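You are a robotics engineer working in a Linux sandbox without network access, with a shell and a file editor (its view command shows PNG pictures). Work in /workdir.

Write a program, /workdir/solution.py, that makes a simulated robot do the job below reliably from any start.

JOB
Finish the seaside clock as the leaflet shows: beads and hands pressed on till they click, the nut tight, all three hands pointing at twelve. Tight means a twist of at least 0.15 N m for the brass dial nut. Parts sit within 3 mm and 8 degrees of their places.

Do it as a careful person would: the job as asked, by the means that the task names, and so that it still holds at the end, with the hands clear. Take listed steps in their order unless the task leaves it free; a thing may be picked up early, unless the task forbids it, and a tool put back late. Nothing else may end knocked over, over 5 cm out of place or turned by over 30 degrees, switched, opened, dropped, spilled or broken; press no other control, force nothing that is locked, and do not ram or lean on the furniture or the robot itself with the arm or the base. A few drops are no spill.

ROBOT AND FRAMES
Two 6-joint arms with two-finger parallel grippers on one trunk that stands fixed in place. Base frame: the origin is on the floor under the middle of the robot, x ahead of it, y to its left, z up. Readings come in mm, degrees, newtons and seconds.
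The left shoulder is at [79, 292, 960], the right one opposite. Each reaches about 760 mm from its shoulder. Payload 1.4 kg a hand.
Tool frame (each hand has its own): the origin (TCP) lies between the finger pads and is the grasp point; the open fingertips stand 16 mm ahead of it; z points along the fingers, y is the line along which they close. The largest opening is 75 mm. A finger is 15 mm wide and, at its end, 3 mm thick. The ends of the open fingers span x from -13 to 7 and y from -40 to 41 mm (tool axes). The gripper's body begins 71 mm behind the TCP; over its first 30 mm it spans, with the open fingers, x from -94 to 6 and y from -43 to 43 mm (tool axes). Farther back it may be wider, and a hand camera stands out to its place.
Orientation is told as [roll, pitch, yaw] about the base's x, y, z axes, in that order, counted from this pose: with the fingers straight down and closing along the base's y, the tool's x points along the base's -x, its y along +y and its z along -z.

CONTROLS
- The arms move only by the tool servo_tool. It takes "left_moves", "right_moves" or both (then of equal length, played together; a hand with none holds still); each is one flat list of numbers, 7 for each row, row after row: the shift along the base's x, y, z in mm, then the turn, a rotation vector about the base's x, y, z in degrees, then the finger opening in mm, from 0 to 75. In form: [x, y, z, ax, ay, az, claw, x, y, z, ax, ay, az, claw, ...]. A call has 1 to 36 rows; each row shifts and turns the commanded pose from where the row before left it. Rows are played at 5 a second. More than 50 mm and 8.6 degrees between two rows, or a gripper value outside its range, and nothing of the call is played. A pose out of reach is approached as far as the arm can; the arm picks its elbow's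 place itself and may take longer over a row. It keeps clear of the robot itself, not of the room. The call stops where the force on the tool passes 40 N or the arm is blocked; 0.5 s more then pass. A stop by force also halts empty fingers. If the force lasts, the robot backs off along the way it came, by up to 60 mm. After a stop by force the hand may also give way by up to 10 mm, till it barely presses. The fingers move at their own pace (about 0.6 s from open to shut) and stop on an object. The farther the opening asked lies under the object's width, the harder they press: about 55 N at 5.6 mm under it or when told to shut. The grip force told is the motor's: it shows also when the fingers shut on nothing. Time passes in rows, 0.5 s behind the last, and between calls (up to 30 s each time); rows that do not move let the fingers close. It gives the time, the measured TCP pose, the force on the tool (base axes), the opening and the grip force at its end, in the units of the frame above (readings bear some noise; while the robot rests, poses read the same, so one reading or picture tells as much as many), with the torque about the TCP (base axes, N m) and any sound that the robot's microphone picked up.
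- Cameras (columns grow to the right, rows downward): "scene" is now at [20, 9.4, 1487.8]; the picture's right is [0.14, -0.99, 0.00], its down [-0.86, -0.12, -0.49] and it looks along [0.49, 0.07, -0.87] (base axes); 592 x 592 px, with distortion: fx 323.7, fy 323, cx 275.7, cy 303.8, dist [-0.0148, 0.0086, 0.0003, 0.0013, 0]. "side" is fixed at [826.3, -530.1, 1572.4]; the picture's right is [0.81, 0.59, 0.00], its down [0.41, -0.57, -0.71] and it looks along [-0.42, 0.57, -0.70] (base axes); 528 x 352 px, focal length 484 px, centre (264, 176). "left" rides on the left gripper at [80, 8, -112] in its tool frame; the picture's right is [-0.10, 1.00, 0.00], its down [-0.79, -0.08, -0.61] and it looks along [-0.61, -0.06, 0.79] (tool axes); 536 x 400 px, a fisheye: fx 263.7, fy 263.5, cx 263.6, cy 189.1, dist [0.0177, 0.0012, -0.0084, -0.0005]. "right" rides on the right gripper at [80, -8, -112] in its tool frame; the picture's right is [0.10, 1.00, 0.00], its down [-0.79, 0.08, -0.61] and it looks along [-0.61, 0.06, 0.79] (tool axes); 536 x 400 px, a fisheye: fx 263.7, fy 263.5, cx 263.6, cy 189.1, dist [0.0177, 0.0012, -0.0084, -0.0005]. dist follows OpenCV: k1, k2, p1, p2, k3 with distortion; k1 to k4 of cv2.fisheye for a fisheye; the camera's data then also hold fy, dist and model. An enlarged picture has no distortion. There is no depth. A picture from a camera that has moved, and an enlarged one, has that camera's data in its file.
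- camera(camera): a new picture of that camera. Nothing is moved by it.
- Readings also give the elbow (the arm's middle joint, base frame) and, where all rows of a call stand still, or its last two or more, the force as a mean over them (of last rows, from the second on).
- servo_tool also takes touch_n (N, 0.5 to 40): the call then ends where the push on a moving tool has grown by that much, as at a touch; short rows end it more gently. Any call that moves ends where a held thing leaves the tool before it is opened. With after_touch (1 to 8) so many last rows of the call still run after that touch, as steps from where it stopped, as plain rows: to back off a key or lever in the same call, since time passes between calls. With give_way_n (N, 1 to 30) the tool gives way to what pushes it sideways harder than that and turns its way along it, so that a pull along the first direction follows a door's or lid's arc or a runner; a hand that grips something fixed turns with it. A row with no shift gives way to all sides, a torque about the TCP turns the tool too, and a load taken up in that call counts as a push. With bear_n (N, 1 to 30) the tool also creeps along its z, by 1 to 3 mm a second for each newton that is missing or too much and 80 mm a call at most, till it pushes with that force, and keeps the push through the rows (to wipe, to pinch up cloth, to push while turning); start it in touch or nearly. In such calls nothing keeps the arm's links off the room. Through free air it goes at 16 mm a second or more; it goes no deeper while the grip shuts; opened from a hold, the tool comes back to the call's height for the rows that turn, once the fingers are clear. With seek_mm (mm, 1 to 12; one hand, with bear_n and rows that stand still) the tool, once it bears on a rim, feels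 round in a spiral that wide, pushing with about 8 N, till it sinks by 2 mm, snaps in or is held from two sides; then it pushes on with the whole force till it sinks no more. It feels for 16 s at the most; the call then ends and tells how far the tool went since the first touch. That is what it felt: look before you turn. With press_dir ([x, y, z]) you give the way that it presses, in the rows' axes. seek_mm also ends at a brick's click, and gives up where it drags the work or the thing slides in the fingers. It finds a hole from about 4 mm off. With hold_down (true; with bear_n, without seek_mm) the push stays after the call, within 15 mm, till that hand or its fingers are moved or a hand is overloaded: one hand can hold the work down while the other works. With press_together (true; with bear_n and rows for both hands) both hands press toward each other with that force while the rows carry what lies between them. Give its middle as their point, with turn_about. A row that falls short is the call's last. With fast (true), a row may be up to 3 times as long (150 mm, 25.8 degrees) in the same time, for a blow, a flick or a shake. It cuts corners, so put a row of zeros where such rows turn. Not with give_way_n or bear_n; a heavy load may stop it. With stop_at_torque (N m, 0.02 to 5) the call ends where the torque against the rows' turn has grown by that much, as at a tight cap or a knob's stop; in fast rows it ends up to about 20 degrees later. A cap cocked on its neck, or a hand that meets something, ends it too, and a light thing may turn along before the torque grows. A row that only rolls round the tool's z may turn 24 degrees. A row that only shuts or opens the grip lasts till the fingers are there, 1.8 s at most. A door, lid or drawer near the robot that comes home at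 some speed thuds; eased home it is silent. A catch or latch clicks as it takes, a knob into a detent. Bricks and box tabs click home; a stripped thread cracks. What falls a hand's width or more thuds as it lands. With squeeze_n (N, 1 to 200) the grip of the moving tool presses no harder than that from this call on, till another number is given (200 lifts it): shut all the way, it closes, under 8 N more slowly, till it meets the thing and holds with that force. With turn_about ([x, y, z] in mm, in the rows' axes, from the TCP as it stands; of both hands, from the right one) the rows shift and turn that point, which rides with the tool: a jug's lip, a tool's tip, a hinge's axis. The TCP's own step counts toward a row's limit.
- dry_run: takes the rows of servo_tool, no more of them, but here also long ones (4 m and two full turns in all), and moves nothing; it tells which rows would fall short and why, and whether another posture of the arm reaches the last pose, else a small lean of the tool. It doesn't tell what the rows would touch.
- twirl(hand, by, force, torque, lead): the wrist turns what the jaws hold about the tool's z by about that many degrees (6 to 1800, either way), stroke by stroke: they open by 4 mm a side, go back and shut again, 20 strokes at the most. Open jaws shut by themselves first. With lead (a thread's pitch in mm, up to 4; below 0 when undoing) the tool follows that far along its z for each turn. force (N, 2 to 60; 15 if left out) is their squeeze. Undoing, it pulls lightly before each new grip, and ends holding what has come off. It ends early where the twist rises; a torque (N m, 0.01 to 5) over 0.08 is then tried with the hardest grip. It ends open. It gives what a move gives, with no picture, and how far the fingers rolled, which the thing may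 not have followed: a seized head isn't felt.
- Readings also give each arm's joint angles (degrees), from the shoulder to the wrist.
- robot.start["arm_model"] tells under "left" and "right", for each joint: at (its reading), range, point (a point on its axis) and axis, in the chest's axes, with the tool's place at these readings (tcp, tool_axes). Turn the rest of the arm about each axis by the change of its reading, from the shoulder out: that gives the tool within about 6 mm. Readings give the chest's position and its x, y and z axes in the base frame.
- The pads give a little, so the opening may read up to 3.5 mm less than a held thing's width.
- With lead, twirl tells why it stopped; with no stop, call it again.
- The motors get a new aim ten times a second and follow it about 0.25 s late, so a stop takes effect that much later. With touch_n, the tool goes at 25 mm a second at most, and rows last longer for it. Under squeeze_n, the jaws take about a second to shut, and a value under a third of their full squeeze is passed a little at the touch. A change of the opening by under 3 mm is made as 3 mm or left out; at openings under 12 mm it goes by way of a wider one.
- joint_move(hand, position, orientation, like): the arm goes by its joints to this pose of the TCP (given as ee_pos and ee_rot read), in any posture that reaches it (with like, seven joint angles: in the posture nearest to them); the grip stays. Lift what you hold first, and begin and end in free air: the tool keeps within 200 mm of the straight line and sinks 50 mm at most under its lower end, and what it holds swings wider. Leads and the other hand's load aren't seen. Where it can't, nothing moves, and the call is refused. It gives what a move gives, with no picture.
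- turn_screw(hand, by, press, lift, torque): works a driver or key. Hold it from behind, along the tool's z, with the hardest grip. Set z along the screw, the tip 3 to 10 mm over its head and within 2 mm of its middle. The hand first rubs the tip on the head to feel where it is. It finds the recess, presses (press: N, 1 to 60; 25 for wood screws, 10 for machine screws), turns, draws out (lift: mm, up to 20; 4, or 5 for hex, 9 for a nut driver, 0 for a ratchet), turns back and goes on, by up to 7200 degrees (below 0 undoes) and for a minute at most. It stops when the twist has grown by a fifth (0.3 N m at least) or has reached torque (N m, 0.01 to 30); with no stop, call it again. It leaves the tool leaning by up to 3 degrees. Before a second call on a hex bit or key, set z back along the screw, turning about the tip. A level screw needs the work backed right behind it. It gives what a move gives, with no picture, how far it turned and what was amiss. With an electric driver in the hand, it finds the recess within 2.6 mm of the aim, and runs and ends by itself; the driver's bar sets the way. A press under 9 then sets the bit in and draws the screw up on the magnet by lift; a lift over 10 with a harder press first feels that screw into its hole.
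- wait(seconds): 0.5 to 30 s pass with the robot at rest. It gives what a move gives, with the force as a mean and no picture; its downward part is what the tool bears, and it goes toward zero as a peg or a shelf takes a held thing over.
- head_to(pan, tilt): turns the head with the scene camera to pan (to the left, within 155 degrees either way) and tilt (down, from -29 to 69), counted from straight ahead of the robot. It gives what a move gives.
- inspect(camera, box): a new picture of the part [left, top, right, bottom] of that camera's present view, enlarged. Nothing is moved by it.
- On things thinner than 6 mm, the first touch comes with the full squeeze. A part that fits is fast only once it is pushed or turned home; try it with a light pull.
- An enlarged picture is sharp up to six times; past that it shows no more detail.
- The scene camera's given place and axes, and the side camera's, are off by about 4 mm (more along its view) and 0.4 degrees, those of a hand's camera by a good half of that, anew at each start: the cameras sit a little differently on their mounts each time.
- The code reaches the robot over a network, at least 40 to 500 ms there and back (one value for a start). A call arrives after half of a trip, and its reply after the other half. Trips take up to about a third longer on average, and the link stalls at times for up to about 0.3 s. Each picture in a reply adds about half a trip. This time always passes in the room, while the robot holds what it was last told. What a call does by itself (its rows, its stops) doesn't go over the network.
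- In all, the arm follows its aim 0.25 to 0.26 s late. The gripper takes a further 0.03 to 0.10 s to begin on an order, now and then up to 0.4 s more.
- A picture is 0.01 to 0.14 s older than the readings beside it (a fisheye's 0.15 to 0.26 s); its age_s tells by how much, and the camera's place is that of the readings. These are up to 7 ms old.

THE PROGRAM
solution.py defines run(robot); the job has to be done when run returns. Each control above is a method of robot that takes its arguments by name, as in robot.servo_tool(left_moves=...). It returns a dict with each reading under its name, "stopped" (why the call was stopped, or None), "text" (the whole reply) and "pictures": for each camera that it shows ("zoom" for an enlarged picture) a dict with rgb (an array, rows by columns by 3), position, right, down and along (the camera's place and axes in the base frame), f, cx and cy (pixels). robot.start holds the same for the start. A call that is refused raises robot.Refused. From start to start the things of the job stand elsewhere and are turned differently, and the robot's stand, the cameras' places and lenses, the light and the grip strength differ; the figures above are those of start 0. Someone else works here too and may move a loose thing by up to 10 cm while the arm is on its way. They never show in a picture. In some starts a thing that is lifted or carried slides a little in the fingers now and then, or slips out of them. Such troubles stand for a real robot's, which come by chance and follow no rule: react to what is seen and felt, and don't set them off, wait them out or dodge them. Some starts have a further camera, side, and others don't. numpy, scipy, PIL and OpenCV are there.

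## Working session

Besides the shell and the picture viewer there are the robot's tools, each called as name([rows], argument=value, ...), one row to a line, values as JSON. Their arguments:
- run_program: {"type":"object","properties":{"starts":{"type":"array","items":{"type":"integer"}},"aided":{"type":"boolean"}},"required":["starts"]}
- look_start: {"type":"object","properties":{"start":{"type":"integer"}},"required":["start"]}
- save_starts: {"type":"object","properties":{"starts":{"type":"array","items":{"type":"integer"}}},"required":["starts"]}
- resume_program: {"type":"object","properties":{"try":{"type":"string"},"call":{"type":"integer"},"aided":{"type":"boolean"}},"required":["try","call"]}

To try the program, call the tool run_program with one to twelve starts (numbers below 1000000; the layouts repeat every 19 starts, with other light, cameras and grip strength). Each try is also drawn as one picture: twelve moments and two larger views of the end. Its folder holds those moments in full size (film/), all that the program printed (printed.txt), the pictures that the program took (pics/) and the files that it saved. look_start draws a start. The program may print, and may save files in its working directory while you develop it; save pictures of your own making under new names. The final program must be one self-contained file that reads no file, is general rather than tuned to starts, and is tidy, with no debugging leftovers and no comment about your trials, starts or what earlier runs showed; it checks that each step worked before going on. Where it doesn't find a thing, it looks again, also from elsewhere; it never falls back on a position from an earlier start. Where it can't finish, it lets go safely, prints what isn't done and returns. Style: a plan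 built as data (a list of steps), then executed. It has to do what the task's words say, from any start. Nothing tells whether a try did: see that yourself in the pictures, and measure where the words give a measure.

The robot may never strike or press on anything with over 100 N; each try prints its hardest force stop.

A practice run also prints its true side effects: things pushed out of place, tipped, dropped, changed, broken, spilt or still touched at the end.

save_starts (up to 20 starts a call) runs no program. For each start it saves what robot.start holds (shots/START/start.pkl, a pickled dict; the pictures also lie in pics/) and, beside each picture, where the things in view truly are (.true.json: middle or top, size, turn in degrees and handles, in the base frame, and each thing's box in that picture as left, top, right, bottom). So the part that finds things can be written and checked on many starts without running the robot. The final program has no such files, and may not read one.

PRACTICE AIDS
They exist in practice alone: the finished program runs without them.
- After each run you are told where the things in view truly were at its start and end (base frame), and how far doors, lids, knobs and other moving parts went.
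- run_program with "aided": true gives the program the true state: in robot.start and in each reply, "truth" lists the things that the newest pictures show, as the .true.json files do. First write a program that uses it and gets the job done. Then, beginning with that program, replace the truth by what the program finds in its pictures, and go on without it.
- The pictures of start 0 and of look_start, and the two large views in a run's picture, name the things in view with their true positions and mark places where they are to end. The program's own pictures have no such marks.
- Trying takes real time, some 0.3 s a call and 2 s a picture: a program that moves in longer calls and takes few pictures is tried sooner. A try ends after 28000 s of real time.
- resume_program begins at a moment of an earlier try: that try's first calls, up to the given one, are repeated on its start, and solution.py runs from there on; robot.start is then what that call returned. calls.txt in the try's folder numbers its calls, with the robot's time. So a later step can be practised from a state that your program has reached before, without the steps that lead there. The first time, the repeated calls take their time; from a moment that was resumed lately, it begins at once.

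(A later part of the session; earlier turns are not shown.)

```bash
cd /workdir && ls runs/029_start22 && wc runs/029_start22/log.txt && cat sm.sh && cut -c1-220 runs/029_start22/log.txt | head -150
```

```text
calls.txt
film
film.png
log.txt
log0.pkl
log1.pkl
pics
printed.txt
sights.pkl
solution.py
  529  5923 35286 runs/029_start22/log.txt
# summary of logs: sm.sh RUN [pattern]
for d in runs/$1*; do echo "--- $d"; grep -E "${2:-=====|TROUBLE|blade|INJECT|GAVE|DRAG|^ *rest|DIAL MOVED|STOPPED|END|Error|^ *find}" $d/log.txt | sed -e 's/=====//; s/ the / /g; s/ on arbor//; s/carry_out//g; s/change.*//; s/ hand//' | awk '{ $1=$1; print }' | cut -c1-${3:-110} | tr '\n' ';' | cut -c1-${4:-2500}; echo; done
  sight 6 True [ 4.  -3.3  3.3  0.2 -3.6 -4. ] 
  sight 7 True [ 0.2 -0.3  2.6  0.1 -1.  -0. ] 
  sight 8 True [ 0.6  1.9 -2.3 -0.2  0.3 -0.1] 
  sight 9 True [-1.4  0.1  0.4 -0.  -0.3  0. ] 
  sight 10 True [-0.3 -1.5  0.4 -0.1 -0.4  0. ] 
  sight 11 True [ 1.6 -1.4 -1.4 -0.4 -0.7 -0. ] 
 errors left [-0.3 -0.  -0.2 -2.9  0.9 -4.1 -9.9  1.9 -1.3 -2.1  0.7 -2.4 -0.2  0.1  0.   0.1] dial [418.   55.3 773.4]
  sight 12 True [ 5.2  5.5 -1.8 -2.5 -2.1  1. ] 
  sight 13 True [-0.4  0.3 -0.2  0.5  0.   0.5] 
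  sight 14 True [ 0.6 -0.2  0.5  0.2 -0.1 -0.1] 
  sight 15 True [-0.1  1.2  1.4  0.2  0.2  0.1] 
  sight 16 True [ 0.8  0.5  0.8  0.2 -0.1  0.1] 
  sight 17 False [0. 0. 0. 0. 0. 0.] 
 errors right [ 0.9 -0.   0.   0.2 -2.9  1.1  4.2  7.2 -0.3 -0.9 -0.2  0.   0.1 -0.2 -0.   0.2] dial [418.   55.3 773.4]
===== the yellow bead on the pin at 3  call 46 t 63.3
note c0.95 w0.79 r0.77 y0.76 w0.76 p0.75 w0.75 w0.73 h0.70 p0.69 p0.69 m0.66 s0.65 p0.55
note c0.95 w0.79 r0.77 y0.76 w0.76 p0.75 w0.75 w0.73 h0.70 p0.69 p0.69 m0.66 s0.65 y0.64/14 y0.53/16
find yellow bead s0.53 lean17 hd152 [ 200.3 -101.7  742.6]
way right cost 15.6 hd 352 tilt -16 pinch 0.5 RELAY to right 2.3s
 refit 29 0.95 [ 0.2  0.  -0.7 -0.   0.  -0.8] tool [ 4.1  0.1 49.4] w 48.0
examine 28 yellow bead s0.53 lean17 hd152 [ 200.3 -101.7  742.6] -> yellow bead s0.69 lean0 hd-67 [ 196.5 -102.7  740. ]
find yellow bead s0.69 lean0 hd-67 [ 196.5 -102.7  740. ]
way right cost 3.9 hd -5 tilt -16 pinch 1 RELAY to right 4.5s
 refit 31 0.93 [ 0.2  0.1 -0.4  0.  -0.   0.8] tool [ 5.3 -3.8 53.5] w 48.0
examine 30 yellow bead s0.69 lean0 hd-67 [ 196.5 -102.7  740. ] -> yellow bead s0.78 lean0 hd-73 [ 196.2 -102.3  740. ]
refit 32 0.90 [-0.7 -0.2  2.5 -0.   0.  -0. ] tool [ 6.2 -4.2 53.1] w 48.0
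correct -2.2
settle True 4 [ 0.5 -0.5  0.5] sag 0.1
refit 33 -0.05 [-0.1 -0.   4.  -0.  -0.  -0. ] tool [-4.2  0.4 18.8] w 30.0
TROUBLE carry_out the fingers did not shut on the yellow bead | call 77 pic 33 | carry_out fetch pick shut_on
RECOVER call 77
 note c0.95 w0.80 r0.79 y0.78 y0.78 w0.76 w0.76 p0.75 w0.74 h0.70 p0.69 p0.69 m0.68 s0.65 y0.64/14
===== the yellow bead on the pin at 3 AGAIN call 93 t 111.5
 sight 44 True [0.3 0.4 0.6 0.1 0.1 0.1] 
 refit 46 0.00 [-0.5  0.5 -0.2 -0.1  0.5  0. ] tool [ 7.   2.5 38.7] w 74.9
on_post None
find yellow bead s0.78 lean0 hd-73 [ 196.2 -102.3  740. ]
way right cost 3.9 hd -5 tilt -16 pinch 1 RELAY to right 4.9s
dragway 8.3 Rake(heading=19.99999999999997, tilt=-12, pull=array([-30.1, -10.9,   0. ]), floor=np.float64(751.0))
 refit 48 0.93 [ 0.1  0.2 -0.4  0.  -0.   0. ] tool [11.4  8.6 62.6] w 48.2
examine 47 yellow bead s0.78 lean0 hd-73 [ 196.2 -102.3  740. ] -> yellow bead s0.94 lean0 hd-41 [ 193.1 -100.3  740. ]
refit 49 0.87 [-0.5 -0.6  1.3 -0.1  0.1  0. ] tool [13.2  7.8 60.8] w 48.2
correct -1.1
DRAG call 104
 settle True 1 [ 0.5  0.3 -0.3] sag 0.1
 press 3.0 [-182.9 -111.8  -24.1] [0.12, 0.1, 6.18]
 press 0 [-196.5 -112.2  -23.3] [1.11, 0.25, 0.92]
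 examine 50 yellow bead s0.87 lean0 hd45 [ 173. -108.  740.] -> None
find yellow bead s0.64 lean14 hd-175 [209.5  31.2 742.2]
way left cost 5.2 hd 5 tilt -20 pinch None RELAY to left 1.4s
 refit 52 0.89 [ 0.2 -0.  -0.9 -0.   0.  -0.7] tool [-10.4   2.2  38.9] w 48.0
examine 51 yellow bead s0.64 lean14 hd-175 [209.5  31.2 742.2] -> pink bead s0.89 lean180 hd101 [207.1  32.1 751. ]
note c0.95 p0.89/179 w0.80 r0.79 y0.78 p0.76 w0.76 w0.76 w0.74 h0.70 p0.70 p0.69 m0.68 s0.65
note c0.95 p0.89/179 w0.80 r0.79 y0.78 p0.76 w0.76 w0.76 w0.74 h0.70 p0.70 p0.69 m0.68 s0.65
note c0.95 p0.89/179 w0.80 r0.79 y0.78 p0.76 w0.76 w0.76 w0.74 h0.70 p0.70 p0.69 m0.68 s0.65
note c0.95 p0.89/179 w0.80 r0.79 y0.78 p0.76 w0.76 w0.76 w0.74 h0.70 p0.70 p0.69 m0.68 s0.65
PEER_AT call 137
find yellow bead s0.39 lean23 hd-127 [ 220.7 -266.3  743.5]
way NONE
dragway 2.2 Rake(heading=-10.0, tilt=-12, pull=array([ -5.6, -31.5,   0. ]), floor=np.float64(751.0))
 refit 69 0.66 [ 0.3 -0.1 -0.8 -0.   0.  -0.3] tool [-9.5 -8.1 48.8] w 48.0
examine 68 yellow bead s0.39 lean23 hd-127 [ 220.7 -266.3  743.5] -> yellow bead s0.58 lean90 hd-98 [ 219.2 -263.5  748.9]
find yellow bead s0.58 lean90 hd-98 [ 219.2 -263.5  748.9]
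way right cost 34.2 hd -8 tilt -12 pinch 1 RELAY to right 3.3s
examine 70 yellow bead s0.58 lean90 hd-98 [ 219.2 -263.5  748.9] -> None
note c0.95 p0.89/179 w0.80 r0.79 y0.78 w0.76 p0.76 w0.76 w0.74 h0.70 p0.70 p0.69 m0.68 s0.65
note c0.95 p0.89/179 w0.80 r0.79 y0.78 w0.76 p0.76 w0.76 w0.74 h0.70 p0.70 p0.69 m0.68 s0.65
note c0.95 p0.89/179 w0.80 r0.79 y0.78 w0.76 p0.76 w0.76 w0.74 h0.70 p0.70 p0.69 m0.68 s0.65
note c0.95 p0.89/179 w0.80 r0.79 y0.78 w0.76 p0.76 w0.76 w0.74 h0.70 p0.70 p0.69 m0.68 s0.65
PEER_AT call 166
find yellow bead s0.40 lean21 hd-112 [ 219.8 -266.2  743.2]
way NONE
dragway 2.6 Rake(heading=20.0, tilt=-12, pull=array([ -5.6, -31.5,   0. ]), floor=np.float64(751.0))
 refit 87 0.31 [ 2.   1.3 -6.5  0.   0.   0.4] tool [-9.  -8.9 58.3] w 48.0
examine 86 yellow bead s0.40 lean21 hd-112 [ 219.8 -266.2  743.2] -> yellow bead s0.24 lean180 hd101 [ 218.3 -264.8  751. ]
find yellow bead s0.24 lean180 hd101 [ 218.3 -264.8  751. ]
way NONE
dragway 2.6 Rake(heading=20.0, tilt=-12, pull=array([ -5.6, -31.5,   0. ]), floor=np.float64(751.0))
examine 88 yellow bead s0.24 lean180 hd101 [ 218.3 -264.8  751. ] -> None
note c0.95 p0.89/179 w0.80 r0.79 y0.78 w0.76 p0.76 w0.76 w0.74 h0.70 p0.70 p0.69 m0.68 s0.65
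note c0.95 p0.89/179 w0.80 r0.79 y0.78 w0.76 p0.76 w0.76 w0.74 h0.70 p0.70 p0.69 m0.68 s0.65
note c0.95 p0.89/179 w0.80 r0.79 y0.78 w0.76 p0.76 w0.76 w0.74 h0.70 p0.70 p0.69 m0.68 s0.65
note c0.95 p0.89/179 w0.80 r0.79 y0.78 w0.76 p0.76 w0.76 w0.74 h0.70 p0.70 p0.69 m0.68 s0.65
PEER_AT call 195
find yellow bead s0.41 lean21 hd-130 [ 220.6 -266.3  743.2]
way NONE
dragway 3.4 Rake(heading=-30.000000000000014, tilt=-12, pull=array([-16. , -27.7,   0. ]), floor=np.float64(751.0))
examine 104 yellow bead s0.41 lean21 hd-130 [ 220.6 -266.3  743.2] -> None
note c0.95 p0.89/179 w0.80 r0.79 y0.78 w0.76 p0.76 w0.76 w0.74 p0.71 h0.70 p0.69 m0.68 s0.66
note c0.95 p0.89/179 w0.80 r0.79 y0.78 w0.76 p0.76 w0.76 w0.74 p0.71 h0.70 p0.69 m0.68 s0.66
note c0.95 p0.89/179 w0.80 r0.79 y0.78 w0.76 p0.76 w0.76 w0.74 p0.71 h0.70 p0.69 m0.68 s0.66
note c0.95 p0.89/179 w0.80 r0.79 y0.78 w0.76 p0.76 w0.76 w0.74 p0.71 h0.70 p0.69 m0.68 s0.66
PEER_AT call 219
find yellow bead s0.41 lean23 hd-124 [ 220.6 -266.4  743.5]
way NONE
dragway 5.2 Rake(heading=-40.0, tilt=-24, pull=array([ -5.6, -31.5,   0. ]), floor=np.float64(751.0))
examine 120 yellow bead s0.41 lean23 hd-124 [ 220.6 -266.4  743.5] -> None
note c0.95 p0.89/179 w0.80 r0.79 y0.78 w0.76 p0.76 w0.76 w0.74 p0.71 h0.70 p0.69 m0.68 s0.66
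note c0.95 p0.89/179 w0.80 r0.79 y0.78 w0.76 p0.76 w0.76 w0.74 p0.71 h0.70 p0.69 m0.68 s0.66
note c0.95 p0.89/179 w0.80 r0.79 y0.78 w0.76 p0.76 w0.76 w0.74 p0.71 h0.70 p0.69 m0.68 s0.66
note c0.95 p0.89/179 w0.80 r0.79 y0.78 w0.76 p0.76 w0.76 w0.74 p0.71 h0.70 p0.69 m0.68 s0.66
PEER_AT call 243
find yellow bead s0.37 lean23 hd-128 [ 220.4 -266.4  743.4]
way NONE
dragway 5.6 Rake(heading=-10.0, tilt=-24, pull=array([ -5.6, -31.5,   0. ]), floor=np.float64(751.0))
 refit 137 0.63 [-0.1 -0.   1.  -0.   0.  -0.3] tool [-14.4  -7.1  47.9] w 48.0
examine 136 yellow bead s0.37 lean23 hd-128 [ 220.4 -266.4  743.4] -> yellow bead s0.59 lean91 hd-97 [ 218.9 -261.9  749. ]
find yellow bead s0.59 lean91 hd-97 [ 218.9 -261.9  749. ]
way right cost 38.2 hd -7 tilt -28 pinch 1 RELAY to right 3.5s
 refit 139 0.31 [-0.4 -0.1  3.1 -0.  -0.  -0.2] tool [-18.4   1.6  40.5] w 48.0
examine 138 yellow bead s0.59 lean91 hd-97 [ 218.9 -261.9  749. ] -> yellow bead s0.24 lean180 hd118 [ 218.7 -264.2  751. ]
find yellow bead s0.24 lean180 hd118 [ 218.7 -264.2  751. ]
way NONE
dragway 5.3 Rake(heading=-10.0, tilt=-24, pull=array([ -5.6, -31.5,   0. ]), floor=np.float64(751.0))
 refit 141 0.64 [-0.2  0.   0.6 -0.   0.  -0.2] tool [-18.8 -13.8  46.4] w 48.0
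examine 140 yellow bead s0.24 lean180 hd118 [ 218.7 -264.2  751. ] -> yellow bead s0.57 lean89 hd-98 [ 218.8 -263.3  748.9]
find yellow bead s0.57 lean89 hd-98 [ 218.8 -263.3  748.9]
way right cost 38.2 hd -8 tilt -28 pinch 1 RELAY to right 3.6s
 refit 143 0.37 [-0.  -0.3  2.1 -0.   0.   2. ] tool [-18.2  -0.6  43. ] w 48.0
examine 142 yellow bead s0.57 lean89 hd-98 [ 218.8 -263.3  748.9] -> yellow bead s0.25 lean132 hd75 [ 217.8 -267.5  752.3]
find yellow bead s0.25 lean132 hd75 [ 217.8 -267.5  752.3]
way NONE
dragway 5.4 Rake(heading=-10.0, tilt=-24, pull=array([ -5.6, -31.5,   0. ]), floor=np.float64(751.0))
 refit 145 0.63 [-0.2  0.   0.8 -0.1  0.  -0.4] tool [-17.6 -12.6  44.4] w 48.0
examine 144 yellow bead s0.25 lean132 hd75 [ 217.8 -267.5  752.3] -> yellow bead s0.55 lean89 hd-98 [ 219.  -263.   748.9]
find yellow bead s0.55 lean89 hd-98 [ 219.  -263.   748.9]
way right cost 38.2 hd -8 tilt -28 pinch 1 RELAY to right 3.7s
 refit 147 0.34 [ 1.1 -0.2  2.4 -0.1  0.   1.7] tool [-17.6  -1.9  44.2] w 48.0
examine 146 yellow bead s0.55 lean89 hd-98 [ 219.  -263.   748.9] -> yellow bead s0.24 lean131 hd76 [ 218.1 -267.7  752.2]
TROUBLE carry_out the yellow bead cannot be got into a grip that fits | call 277 pic 147 | carry_out fetch
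RECOVER call 277
 note c0.95 p0.89/179 w0.80 r0.79 y0.78 w0.76 p0.76 w0.76 w0.74 p0.71 h0.70 p0.69 m0.68 s0.66 y0.24/130
===== the yellow bead on the pin at 3 AGAIN call 293 t 338.7
 sight 158 True [-0.   0.9  0.2  0.1  0.   0.1] 
 refit 160 0.04 [-0.5  0.5 -0.2 -0.1  0.5  0. ] tool [ 8.8  2.9 38.8] w 74.9
on_post None
find yellow bead s0.24 lean131 hd76 [ 218.1 -267.7  752.2]
way NONE
dragway 5.4 Rake(heading=-10.0, tilt=-24, pull=array([ -5.6, -31.5,   0. ]), floor=np.float64(751.0))
 refit 162 0.64 [-0.1  0.   0.5 -0.   0.  -0.1] tool [-17.3 -14.2  43.5] w 48.0
examine 161 yellow bead s0.24 lean131 hd76 [ 218.1 -267.7  752.2] -> yellow bead s0.56 lean89 hd-98 [ 218.6 -262.2  748.9]
find yellow bead s0.56 lean89 hd-98 [ 218.6 -262.2  748.9]
way right cost 38.2 hd -8 tilt -28 pinch 1 RELAY to right 3.5s
 refit 164 0.32 [-0.5 -0.2  3.7 -0.   0.  -0. ] tool [-20.3   1.7  43.3] w 48.0
examine 163 yellow bead s0.56 lean89 hd-98 [ 218.6 -262.2  748.9] -> yellow bead s0.25 lean180 hd106 [ 218.4 -264.2  751. ]
find yellow bead s0.25 lean180 hd106 [ 218.4 -264.2  751. ]
way NONE
dragway 5.3 Rake(heading=-10.0, tilt=-24, pull=array([ -5.6, -31.5,   0. ]), floor=np.float64(751.0))
 refit 166 0.64 [-0.2  0.   0.7 -0.   0.  -0.1] tool [-16.1 -13.7  45.6] w 48.0
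examine 165 yellow bead s0.25 lean180 hd106 [ 218.4 -264.2  751. ] -> yellow bead s0.57 lean88 hd-98 [ 219.1 -263.3  748.9]
```

```bash
cd /workdir && cat src/h_job.py
```

```text
# --------------------------------------------------------------------- job

# How far a part may be from where it is thought to be: mm along and degrees about x, y and z.
ON_GROUND = np.diag([4.0, 4.0, 0.25, 0.3, 0.3, 5.0])
BY_SIZE = np.diag([8.0, 8.0, 8.0, 0.3, 0.3, 5.0])
IN_HAND = np.diag([0.5, 0.5, 1.5, 2.0, 2.0, 3.0])
ON_POST = np.diag([0.15, 0.15, 3.0, 1.0, 1.0, 5.0])
NUDGES = [(0, 0), (0, 0), (0, 0), (0.9, 0), (-0.9, 0), (0, 0.8), (0, -0.8), (1.7, 0), (-1.7, 0), (0, 0)]
LIGHT_PUSH = 3.0
PUSHES = [(6, 9, 12, 16), (9, 16, 20, 24), (12, 20, 27, 31)]
SEATED, CLICKED = 2.4, 0.35
ASKEW = 8.0
NUT_PUSH = 10.0
# The twist asked for, and room for the wrist's own friction.
TIGHT = 0.15 + 0.1
ATTEMPTS = 8


def station(arm, outward, reach, z, tilt):
    """A tool pose on an arm's own side, at this bearing and distance from its foot."""
    heading = outward if arm.hand == "left" else -outward
    return pose([*(SHOULDER[arm.hand] + level(heading) * reach)[:2], z], attitude(heading, tilt))


class Job:
    """Carries out the steps of the plan."""

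    def __init__(self, robot):
        self.link = Link(robot)
        self.arms = [Arm(self.link, hand) for hand in HANDS]
        self.arm, self.load, self.dial, self.bench = None, None, None, None
        self.scene, self.scene_error, self.fumbled = None, None, False

    # Getting ready

    def prepare(self):
        for arm in self.arms:
            self.use(arm)
            arm.move(station(arm, 10, 240, 930, 10))
            arm.measure_mount()
        self.use(None)
        self.find_dial()
        for arm in self.arms:
            self.use(arm)
            self.calibrate()
        misses = [difference(T, forward(arm.hand, q)) for arm in self.arms for q, T, _ in arm.sightings]
        self.bench = Bench(self.dial, np.mean(misses, 0))

    def use(self, arm):
        """Make this arm the working one; the other gets out of its way and out of the scene camera's."""
        if self.arm not in (None, arm):
            self.arm.travel(station(self.arm, 35, 190, 1000, 5))
        self.arm = arm

    def find_dial(self):
        for head in (None, (0, 60), (20, 55), (-20, 55), (0, 45)):
            if head:
                self.link.call("head_to", pan=head[0], tilt=head[1])
            wide = self.link.wide("scene")
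            rough = spot_dial(wide)
            if rough is None:
                continue
            self.scene, view = wide.T, self.link.enlarge("scene", wide.T, rough, 115)
            if self.dial:
                view.T = self.scene_error @ view.T
                if self.dial.follow(view, rough):
                    return
                continue
            told = view.T
            try:
                self.dial = Dial(view, rough)
            except Trouble:
                continue
            self.scene_error = view.T @ inverse(told)
            return
        raise Trouble("the dial is not to be seen")

    def calibrate(self):
        """Learn the arm's errors by sighting the dial from a fan of poses."""
        arm, side = self.arm, 1 if self.arm.hand == "left" else -1
        bearing, distance = radial(arm.hand, self.dial.centre)
        arm.claw = 75.0
        for reach, height, tilt, aside, glance in (
                (min(distance - 20, 480), 110, 15, 0, 0), (max(distance - 230, 280), 120, 25, 0, 0),
                (min(distance - 40, 430), 90, 10, 0, 25), (min(distance - 40, 420), 110, 15, 25, -25),
                (300, 110, 20, 40, -35), (325, 65, -22, 0, 0)):
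            point = SHOULDER[arm.hand] + level(bearing + side * aside) * reach
            arm.move(pose([*point[:2], DIAL_Z + height], attitude(bearing + side * glance, tilt)))
            arm.sight(self.dial, settled=False)
        if len(arm.sightings) < 3:
            raise Trouble(f"the {arm.hand} camera does not show the dial")

    # Looking

    def sight(self):
        if not self.arm.sight(self.dial):
            raise Trouble("the dial is not where it was")
        self.bench.update()

    def scene_view(self, point, radius):
        view = self.link.enlarge("scene", self.scene, apply(inverse(self.scene_error), point), radius)
        view.T = self.scene_error @ view.T
        return view

    def scene_tiles(self, xs, ys):
        self.use(None)
        points = apply(self.bench.frame, level_grid(xs, ys, 757).reshape(-1, 3))
        return [Finder(self.scene_view(point, 125), point, self.bench.ground) for point in points]

    def peer_at(self, point, kind):
        """Take in what lies round a point, with a hand's camera."""
        ways = [Way(strain(arm, self.bench, T, 60), arm, None, T) for arm in self.arms
                for heading in headings_for(arm, point, 35) for tilt in (-28, -16, -4, 8, 20, 32)
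                for T in (pinned(point, np.array([x, 0, 75]), attitude(heading, tilt)) for x in (-25, 25))
                if self.bench.in_sight(point, (T @ arm.mount)[:3, 3])]
        way = cheapest(ways)
        if way.cost == np.inf:
            return
        self.use(way.arm)
        self.arm.claw = 75.0
        if self.arm.can_travel(way.goal):
            self.arm.travel(way.goal)
            finder = Finder(self.arm.look(point, 110), point, self.bench.ground)
            parts = [part for part in finder.everything(90, [kind]) if part.kind is kind]
            self.bench.note(parts, finder.view.eye, sure=True)

    def searches(self, kind):
        """Ever wider looks for a kind of part."""
        for ys in ((-360, -180, 0, 160, 300), (-520, 480)):
            tiles = self.scene_tiles((-125, 50), ys)
            for leaning in ([], [kind]):
                parts = [part for tile in tiles for part in tile.everything(125, leaning)]
                yield self.bench.note(parts, tiles[0].view.eye)
        doubtful = [middle_of(part) for part in self.bench.loose if part.score < SURE and part.kind.shape is kind.shape]
        sweep = apply(self.bench.frame, level_grid((-200, -70, 60), np.arange(-420, 421, 120), 755).reshape(-1, 3))
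        for point in [*doubtful, *np.maximum(sweep, [178, -np.inf, 0])]:
            yield self.peer_at(point, kind)

    def find(self, step):
        """The handiest loose part for a step."""
        def bother(part):
            return level_distance(middle_of(part), foot) + 3 * lean_of(part) - 300 * part.score

        foot = apply(self.dial.T, step.post.foot)
        for _ in itertools.chain([None], self.searches(step.kind)):
            parts = [part for part in self.bench.loose if part.kind is step.kind]
            if parts:
                return min(parts, key=bother)
        raise Trouble(f"no {step.kind.name} is to be seen")

    def refit(self, part, doubt, reach):
        """A part as the hand's camera shows it, near where it is thought to be."""
        hub, middle = part.kind.shape.hub, middle_of(part)
        view = self.arm.look(middle, hub.radius + reach + 4)
        coarse, fine, ray, fits = Edges(view, middle, 3), Edges(view, middle, 8), unit(middle - view.eye), []
        for span in (0.6, reach):
            T = nearest_along_sight(coarse.search(hub, part.T, span)[1], view.eye, part.T, doubt)
            T = fine.refine(hub, T, doubt)
            # With the fingers at its sides, a part shows its true size only face on.
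            if doubt is not BY_SIZE and abs(ray @ T[:3, 2]) < 0.85:
                T = nearest_along_sight(T, view.eye, part.T, doubt)
            fits.append(Part(part.kind, T, (coarse.score(hub, T) + fine.score(hub, T)) / 2))
        return max(fits, key=lambda fit: (fit.score * (0.4 + colour_score(view, fit.kind, fit.T))
                                          - 0.02 * np.linalg.norm(np.cross(middle_of(fit) - middle, ray))))

    def with_blade(self, part, span):
        """A part, turned about its axis by up to span to where the hand's camera shows its blade, if it has one."""
        shape = part.kind.shape
        if shape.round:
            return part
        middle = apply(part.T, shape.blade[-1] * 0.4 * (span < 90))
        edges = Edges(self.arm.look(middle, shape.blade[-1, 0] * (0.6 + span / 300)), middle, 5)
        T = part.T
        for spins, droops in ((np.arange(-span, span, 1.0), [0]), (np.arange(-3, 3.1, 0.25), range(-4, 5, 2))):
            poses = [T @ pose([0, 0, 0], turn([0, droop, spin])) for spin in spins for droop in droops]
            T = max(poses, key=lambda T: edges.search(shape, T, 0.15)[0])
        return part._replace(T=T)

    def gauge(self, part, trust):
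        """A loose part, seen anew; its apparent size also tells how high the hand truly is."""
        seen, eye = self.refit(part, BY_SIZE, 5), self.arm.camera[:3, 3]
        if seen.score < 0.45 and not self.bench.in_sight(middle_of(part), eye):
            return part
        if seen.score < SHOWS:
            raise Trouble(f"the {part.kind.name} is not where it was")
        shift = trust * np.clip(middle_of(part) - middle_of(seen), -8, 8) * UP
        self.arm.correct(shift)
        return seen._replace(T=at_height(shifted(seen.T, shift), part.kind.shape.middle, eye, middle_of(part)[2]))

    def identify(self, part, view):
        """What a close picture shows at the place of a part, or None."""
        shape, middle = part.kind.shape, middle_of(part)
        finder = Finder(view, middle, self.bench.ground, 3 if shape.round else 6, part.T[:3, 2])
        kinds = [kind for kind in KINDS if kind.shape is shape]
        seen = finder.recognise(middle, kinds, 16, least=SHOWS)
        if seen is None or seen.score < SURE or not lies_flat(part):
            seen = finder.recognise(middle, kinds, 16, True, least=SHOWS)
        return seen

    def examine(self, part):
        """Look closely at a loose part; gives what truly lies there, or None."""
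        view = self.arm.look(middle_of(part), part.kind.shape.radius + 24)
        seen = self.identify(part, view)
        if seen is None:
            return self.bench.dismiss(part)
        seen = self.with_blade(seen._replace(T=self.refit(seen, BY_SIZE, 2).T), 10)
        self.bench.forget(part)
        self.bench.note([seen], view.eye, sure=True)
        return self.bench.rested(seen, view.eye)

    def on_post(self, step):
        """The step's part if it is on its post, or None."""
        self.sight()
        shape, seat = step.kind.shape, self.dial.T @ step.pose
        low = -5.0 if step.fastening == "screw" else 0.0
        view = self.arm.look(seat[:3, 3], shape.radius + 12 + step.post.ledges[0] - step.seat)
        edges = Edges(view, seat[:3, 3], 3)
        poses = [shifted(seat, UP * z) for z in np.arange(low - 1, step.post.ledges[0] - step.seat + 1, 0.4)]
        T = max(poses, key=lambda T: edges.search(shape.hub, T, 0.6)[0] * (0.5 + colour_score(view, step.kind, T)))
        part = self.refit(Part(step.kind, T, 0.0), ON_POST, 1.5)
        shows = min(part.score, colour_score(view, step.kind, T)) > SHOWS
        return part if shows and step.gap(part) > low - 4 else None

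    # Handling

    @property
    def carried(self):
        return self.load._replace(T=self.arm.tool @ self.load.T)

    def check_load(self, has_travelled=False):
        """See how the part sits in the fingers by now; tells whether it shows.

        It may slide or tip on the way. On its post, a wide search could take the part under it for it.
        """
        seen = self.refit(self.carried, IN_HAND, 6 if has_travelled else 2)
        if self.arm.opening < 4:
            raise Trouble(f"the {seen.kind.name} has slipped from the fingers")
        if has_travelled and seen.score < SHOWS + 0.05:
            middle, across = middle_of(self.carried), self.arm.tool[:3, 1]
            tipped = [self.carried._replace(T=pinned(middle, middle, turn(across * angle)) @ self.carried.T)
                      for angle in (-30, -15, 15, 30)]
            best = max((self.refit(part, IN_HAND, 6) for part in tipped), key=lambda fit: fit.score)
            seen = best if best.score > seen.score + 0.15 else seen
        if seen.score > SHOWS:
            self.load = as_held(seen, self.arm.tool)
        return seen.score > SHOWS

    def shut_on(self, part, grip):
        """Shut the fingers; lightly where they catch only an edge, from which a hard grip would shoot the part off."""
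        squeeze = 200 if grip.is_full(part) else 15
        self.fumbled = abs(self.arm.grip(0, rows=2, squeeze_n=squeeze) + 1.5 - grip.width(part)) > 3.5
        if self.fumbled:
            raise Trouble(f"the fingers did not shut on the {part.kind.name}")

    def approach(self, part, way):
        """Bring the open fingers over a loose part; gives it as seen from there, or None if it lies otherwise."""
        self.use(way.arm)
        self.arm.claw = 2 * part.kind.shape.radius + 2.5 * FINGER_ROOM
        above = shifted(way.grip.on(part), 28 * UP)
        eye = (above @ self.arm.mount)[:3, 3]
        ahead = next((x for x in range(0, 60, 5) if self.bench.past_base(middle_of(part), eye + [x, 0, 0])), 0)
        lookout = shifted(above, [ahead, 0, 0])
        if not self.arm.can_travel(lookout, way.grip.on(part)):
            return None
        self.arm.travel(lookout)
        found = self.examine(part)
        if found is None:
            self.arm.failed_poses.append(above)
        return self.gauge(found, 0.9) if found and found.kind is part.kind and alike(found, part) else None

    def drag(self, part, rake):
        """Draw a part out of a tight place, with the fingertips following the ground."""
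        arm, start = self.arm, behind(part, rake.pull)
        arm.grip(0)
        arm.move(shifted(rake.on(part), 4 * UP), speed=6)
        arm.settle(rake.on(part), rake.point, within=1.0, height=1.5)
        arm.sink(rake.point, 5)
        arm.press(rake.point, LIGHT_PUSH)
        spare = part.kind.shape.height - 4.5
        arm.trace([shifted(arm.tool, step + UP * min(self.bench.ground(start + step) + spare - rake.floor, 0))
                   for step in np.outer(np.linspace(0.06, 1, 16), rake.pull)], rake.point, LIGHT_PUSH, speed=2.5)
        arm.press(rake.point, 0)
        self.withdraw()
        arm.grip(70, rows=3)
        self.bench.forget(part)
        self.examine(part._replace(T=shifted(part.T, 0.65 * rake.pull)))

    def pick(self, part, grip):
        """Take up a loose part."""
        arm, found = self.arm, part
        arm.claw = grip.width(part) + FINGER_ROOM
        arm.move(shifted(grip.on(part), 16 * UP), speed=10)
        arm.move(shifted(grip.on(part), 2 * UP), speed=6)
        for _ in range(4):
            arm.settle(grip.on(part), grip.point, within=0.9, height=0.7, tries=4)
            part = self.gauge(part, 0.7)
            miss = apply(arm.tool, grip.point) - apply(grip.on(part), grip.point)
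            if np.hypot(*miss[:2]) < 2 and abs(miss[2]) < 1.2:
                break
        self.shut_on(part, grip)
        self.load = as_held(self.refit(part, ON_GROUND, 3), arm.tool)
        self.bench.forget(found)
        arm.move(shifted(arm.tool, 14 * UP), speed=5)

    def let_go(self):
        self.load = None
        self.arm.grip(min(self.arm.opening + FINGER_ROOM, 75.0), rows=2)

    def withdraw(self):
        self.arm.move(shifted(self.arm.tool, np.clip(TRAVEL_Z + 10 - self.arm.tool[2, 3], 0, 22) * UP), speed=8)

    def put_down(self, taker):
        """Lay the held part on a free spot, as nearly upright as the wrist allows."""
        arm, way = self.arm, way_to_rest(self.arm, self.bench, self.load, taker)
        if way.cost == np.inf:
            raise Trouble(f"there is no room to put the {self.load.kind.name} down")
        goal = resting(self.load, way.grip.axes, way.goal)
        arm.travel(shifted(goal, 12 * UP), higher=max(goal[2, 3] - way.goal[2] - 20, 0))
        self.check_load(has_travelled=True)
        arm.move(resting(self.load, way.grip.axes, way.goal), speed=4)
        part = self.carried
        self.let_go()
        self.withdraw()
        if part.kind.shape.round or lies_flat(part):
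            self.examine(part)

    def fetch(self, step):
        """Get a part for the step into the fingers, turning it over or passing it to the other arm as needed."""
        relay_cost = 4.0
        for _ in range(14):
            part = self.find(step)
            way, taker = way_to_fetch(self.arms, self.bench, part, step, relay_cost)
            if way.cost == np.inf or self.fumbled and not way.grip.is_full(part):
                way = way_to_drag(self.arms, self.bench, part)
            if way.cost == np.inf:
                self.fumbled = False
                self.bench.dismiss(part)
                continue
            part = self.approach(part, way)
            if part and isinstance(way.grip, Rake):
                self.fumbled = False
                self.drag(part, way.grip)
            elif part:
                self.pick(part, way.grip)
                if way.goal is not None:
                    return
                self.put_down(taker)
                relay_cost *= 2
        raise Trouble(f"the {step.kind.name} cannot be got into a grip that fits")

    def ledge_under_load(self, step, ledges):
        """The ledge of the post at which the held part has stopped; this also tells how the part sits in the hand."""
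        self.check_load()
        height, T = step.gap(self.carried), self.carried.T
        ledge = ledges[np.argmin(np.abs(ledges - height))]
        if abs(ledge - height) < 3:
            rests = at_height(T, np.zeros(3), self.arm.camera[:3, 3], T[2, 3] + ledge - height)
            self.load = as_held(self.load._replace(T=rests), self.arm.tool)
        return ledge

    def thread(self, step):
        """Lower the held part over its post, down to its seat or till it clicks, and let go of it."""
        arm, way = self.arm, way_to_seat(self.arm, self.bench, self.load, step)
        if way.cost == np.inf:
            raise Trouble(f"{step.post.name} is out of reach in this grip")
        ledges = np.array([z - step.seat for z in step.post.ledges if z > step.seat + 2])
        ledge, pushes = ledges[0], list(PUSHES)

        def over(offset):
            return shifted(self.dial.T @ way.goal @ inverse(self.load.T), offset)

        arm.travel(over(UP * (ledge + 14)))
        self.sight()
        shows = self.check_load(has_travelled=True)
        self.load = as_held(self.with_blade(self.carried, 30), arm.tool)
        fits = shows and way_to_seat(arm, self.bench, self.load, step).cost < np.inf
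        for nudge in NUDGES:
            if not fits or strain(arm, self.bench, over(4 * UP), 2 * step.kind.shape.radius) > way.cost + 12:
                raise Trouble(f"the {step.kind.name} has shifted in the fingers")
            point = self.load.T[:3, 3]
            slant = arm.sinking(point)[0]
            hover = UP * ledge - 2.5 * slant + turn([0, 0, tool_heading(arm.hand, arm.tool)]) @ [*nudge, 0]
            arm.settle(over(hover), point, within=1.0, height=1.0, slant=slant, tries=4)
            self.sight()
            arm.settle(over(hover), point, within=0.35, height=1.2, slant=slant)
            arm.sink(point, 6.5)
            if ledge > 6.5:
                arm.drive(arm.joints_to(over(0 * UP))[0] - arm.links, speed=3, touching=True)
            arm.press(point, LIGHT_PUSH)
            self.sight()
            self.check_load()
            astray = level_distance(self.carried.T[:3, 3], apply(self.dial.T, step.post.foot))
            down = step.gap(self.carried) < max(0.5 * ledges[-1], 2.6) and astray < step.kind.shape.bore + 0.4
            if down and step.fastening == "click":
                down = self.press_home(pushes.pop(0))
            arm.press(point, 0)
            if down or self.clicked:
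                return self.let_go()
            if not pushes:
                if step.kind.shape.through:
                    # An open hub looks alike from both sides, and clicks only the right way up.
                    self.load = self.load._replace(T=step.kind.shape.flipped(self.load.T))
                raise Trouble(f"the {step.kind.name} does not click")
            ledge = self.ledge_under_load(step, ledges)
            arm.move(shifted(arm.tool, 3 * UP), speed=3)
        raise Trouble(f"the {step.kind.name} does not go over {step.post.name}")

    # Making fast

    @property
    def clicked(self):
        return "snap" in self.link.heard

    def press_home(self, forces):
        """Push the held part down ever harder, unless it slides off; tells whether it clicked."""
        start = self.carried.T[:3, 3]
        for force in itertools.takewhile(lambda _: not self.clicked, forces):
            self.arm.press(self.load.T[:3, 3], force)
            if level_distance(self.carried.T[:3, 3], start) > 2 + force / 8:
                break
        return self.clicked

    def seated(self, step):
        """The step's part, once it is seen or heard to be on its seat."""
        part = self.on_post(step)
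        if part and step.gap(part) < SEATED:
            return part
        if not self.clicked:
            raise Trouble(f"the {step.kind.name} does not sit on {step.post.name}")
        return Part(step.kind, self.dial.T @ step.pose, 0.0)

    def take_again(self, part, grip):
        """Shut the fingers on a part that is on its post; gives the part as they hold it."""
        if not any(self.arm.settle(grip.on(part), grip.point, within=slack, height=0.8 * slack, tries=6)
                   for slack in (1.0, 1.2, 1.5)):
            raise Trouble(f"the fingers do not get round the {part.kind.name}")
        self.shut_on(part, grip)
        return as_held(part, self.arm.tool)

    def turned(self, angles):
        """The tool's pose, turned clockwise about the arbor by each of these angles."""
        axis = self.dial.centre
        return [pinned(axis, axis, turn([0, 0, -angle])) @ self.arm.tool for angle in angles]

    def stroke(self, point, sweep):
        """Turn the held nut by this angle or till it is tight; gives the greatest twist that it took."""
        arm, first = self.arm, tool_heading(self.arm.hand, self.arm.tool)
        poses, twist = self.turned(np.arange(3, sweep + 1, 3)), 0.0
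        arm.press(point, NUT_PUSH)
        try:
            arm.trace(poses, point, NUT_PUSH, stop_at_torque=TIGHT)
        except Stopped:
            self.sight()
            poses = self.turned(np.arange(2, min(sweep - first + tool_heading(arm.hand, arm.tool), 50), 2))
            arm.press(point, NUT_PUSH)
            for T in itertools.takewhile(lambda _: twist < TIGHT + 0.1, poses):
                arm.trace([T], point, NUT_PUSH)
                twist = max(twist, arm.reading("wrist_torque")[2])
        arm.press(point, 0)
        self.let_go()
        return twist

    def screw(self, step):
        """Turn the nut down onto the collar, stroke by stroke, till it is tight."""
        part = self.seated(step)
        _, arm, grip, sweep = widest_stroke(self.arms, self.bench, part)
        self.use(arm)
        arm.claw = grip.width(part) + FINGER_ROOM
        arm.travel(shifted(grip.on(part), 4 * UP))
        for _ in range(3600 // sweep):
            twist = self.stroke(self.take_again(self.seated(step), grip).T[:3, 3], sweep)
            if twist > TIGHT and self.seated(step).T[2, 3] < DIAL_Z + COLLAR.shape.height + 0.8:
                return
            headings = np.linspace(tool_heading(arm.hand, arm.tool), grip.heading, 12)
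            arm.trace([shifted(grip._replace(heading=heading).on(part), 2 * UP) for heading in headings])
        raise Trouble("the nut does not get tight")

    # Whole steps

    def resume(self, step):
        """Seat a part that an earlier attempt left on its post; tells whether there is one."""
        part = Part(step.kind, self.dial.T @ step.pose, 0.0)
        for height in (step.post.ledges[0] - step.seat + 14, 12):
            way = way_to_reach(self.arms, self.bench, part)
            self.use(way.arm)
            self.arm.claw = 75.0
            self.arm.travel(shifted(way.grip.on(part), UP * height))
            part = self.on_post(step)
            if self.clicked or part is None or step.gap(part) < (CLICKED if step.fastening == "click" else SEATED):
                return self.clicked or part is not None
            part = self.with_blade(part, 180)
        self.arm.claw = way.grip.width(part) + FINGER_ROOM
        self.load = self.take_again(part, way.grip)
        self.withdraw()
        self.thread(step)
        return True

    def carry_out(self, step, again):
        """Do a step of the plan; gives the part in the dial's frame, as it is seen afterward."""
        if not (again and self.resume(step)):
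            self.link.heard = ""
            self.fetch(step)
            self.thread(step)
        if step.fastening == "screw":
            self.screw(step)
        self.withdraw()
        if not step.kind.shape.round:
            self.arm.grip(72, rows=3)
        part = as_held(self.with_blade(self.seated(step), 40), self.dial.T)
        self.bench.fitted.append(part)
        self.bench.update()
        return part

    def recover(self):
        """Get the working hand clear and empty, and look at the bench anew."""
        arm = self.arm
        if arm:
            if self.clicked or not self.load or arm.opening < 4:
                self.let_go()
            self.withdraw()
        if self.bench:
            self.use(None)
            self.find_dial()
            self.bench.empty_spots.clear()
            next(self.searches(None))
        if self.load:
            self.use(arm)
            self.put_down(arm)

    def persist(self, action):
        """Do something, and again after setting things right where it goes wrong."""
        for attempt in range(ATTEMPTS):
            try:
                if attempt:
                    self.recover()
                return action(attempt > 0)
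            except Trouble:
                if attempt == ATTEMPTS - 1:
                    raise


def run(robot):
    job, undone = Job(robot), list(PLAN)
    try:
        job.persist(lambda _: job.prepare())
        for step in PLAN:
            part = job.persist(lambda again: job.carry_out(step, again))
            if step.kind.shape.round or abs(heading_of(part.T[:, 0])) < ASKEW:
                undone = [other for other in undone if other is not step]
        job.persist(lambda _: job.use(None))
    except Trouble as trouble:
        print(f"Stopped: {trouble}.")
        with suppress(Trouble):
            job.recover()
            job.use(None)
    print(f"Not done: {'; '.join(map(str, undone))}." if undone else "The clock is finished.")
```

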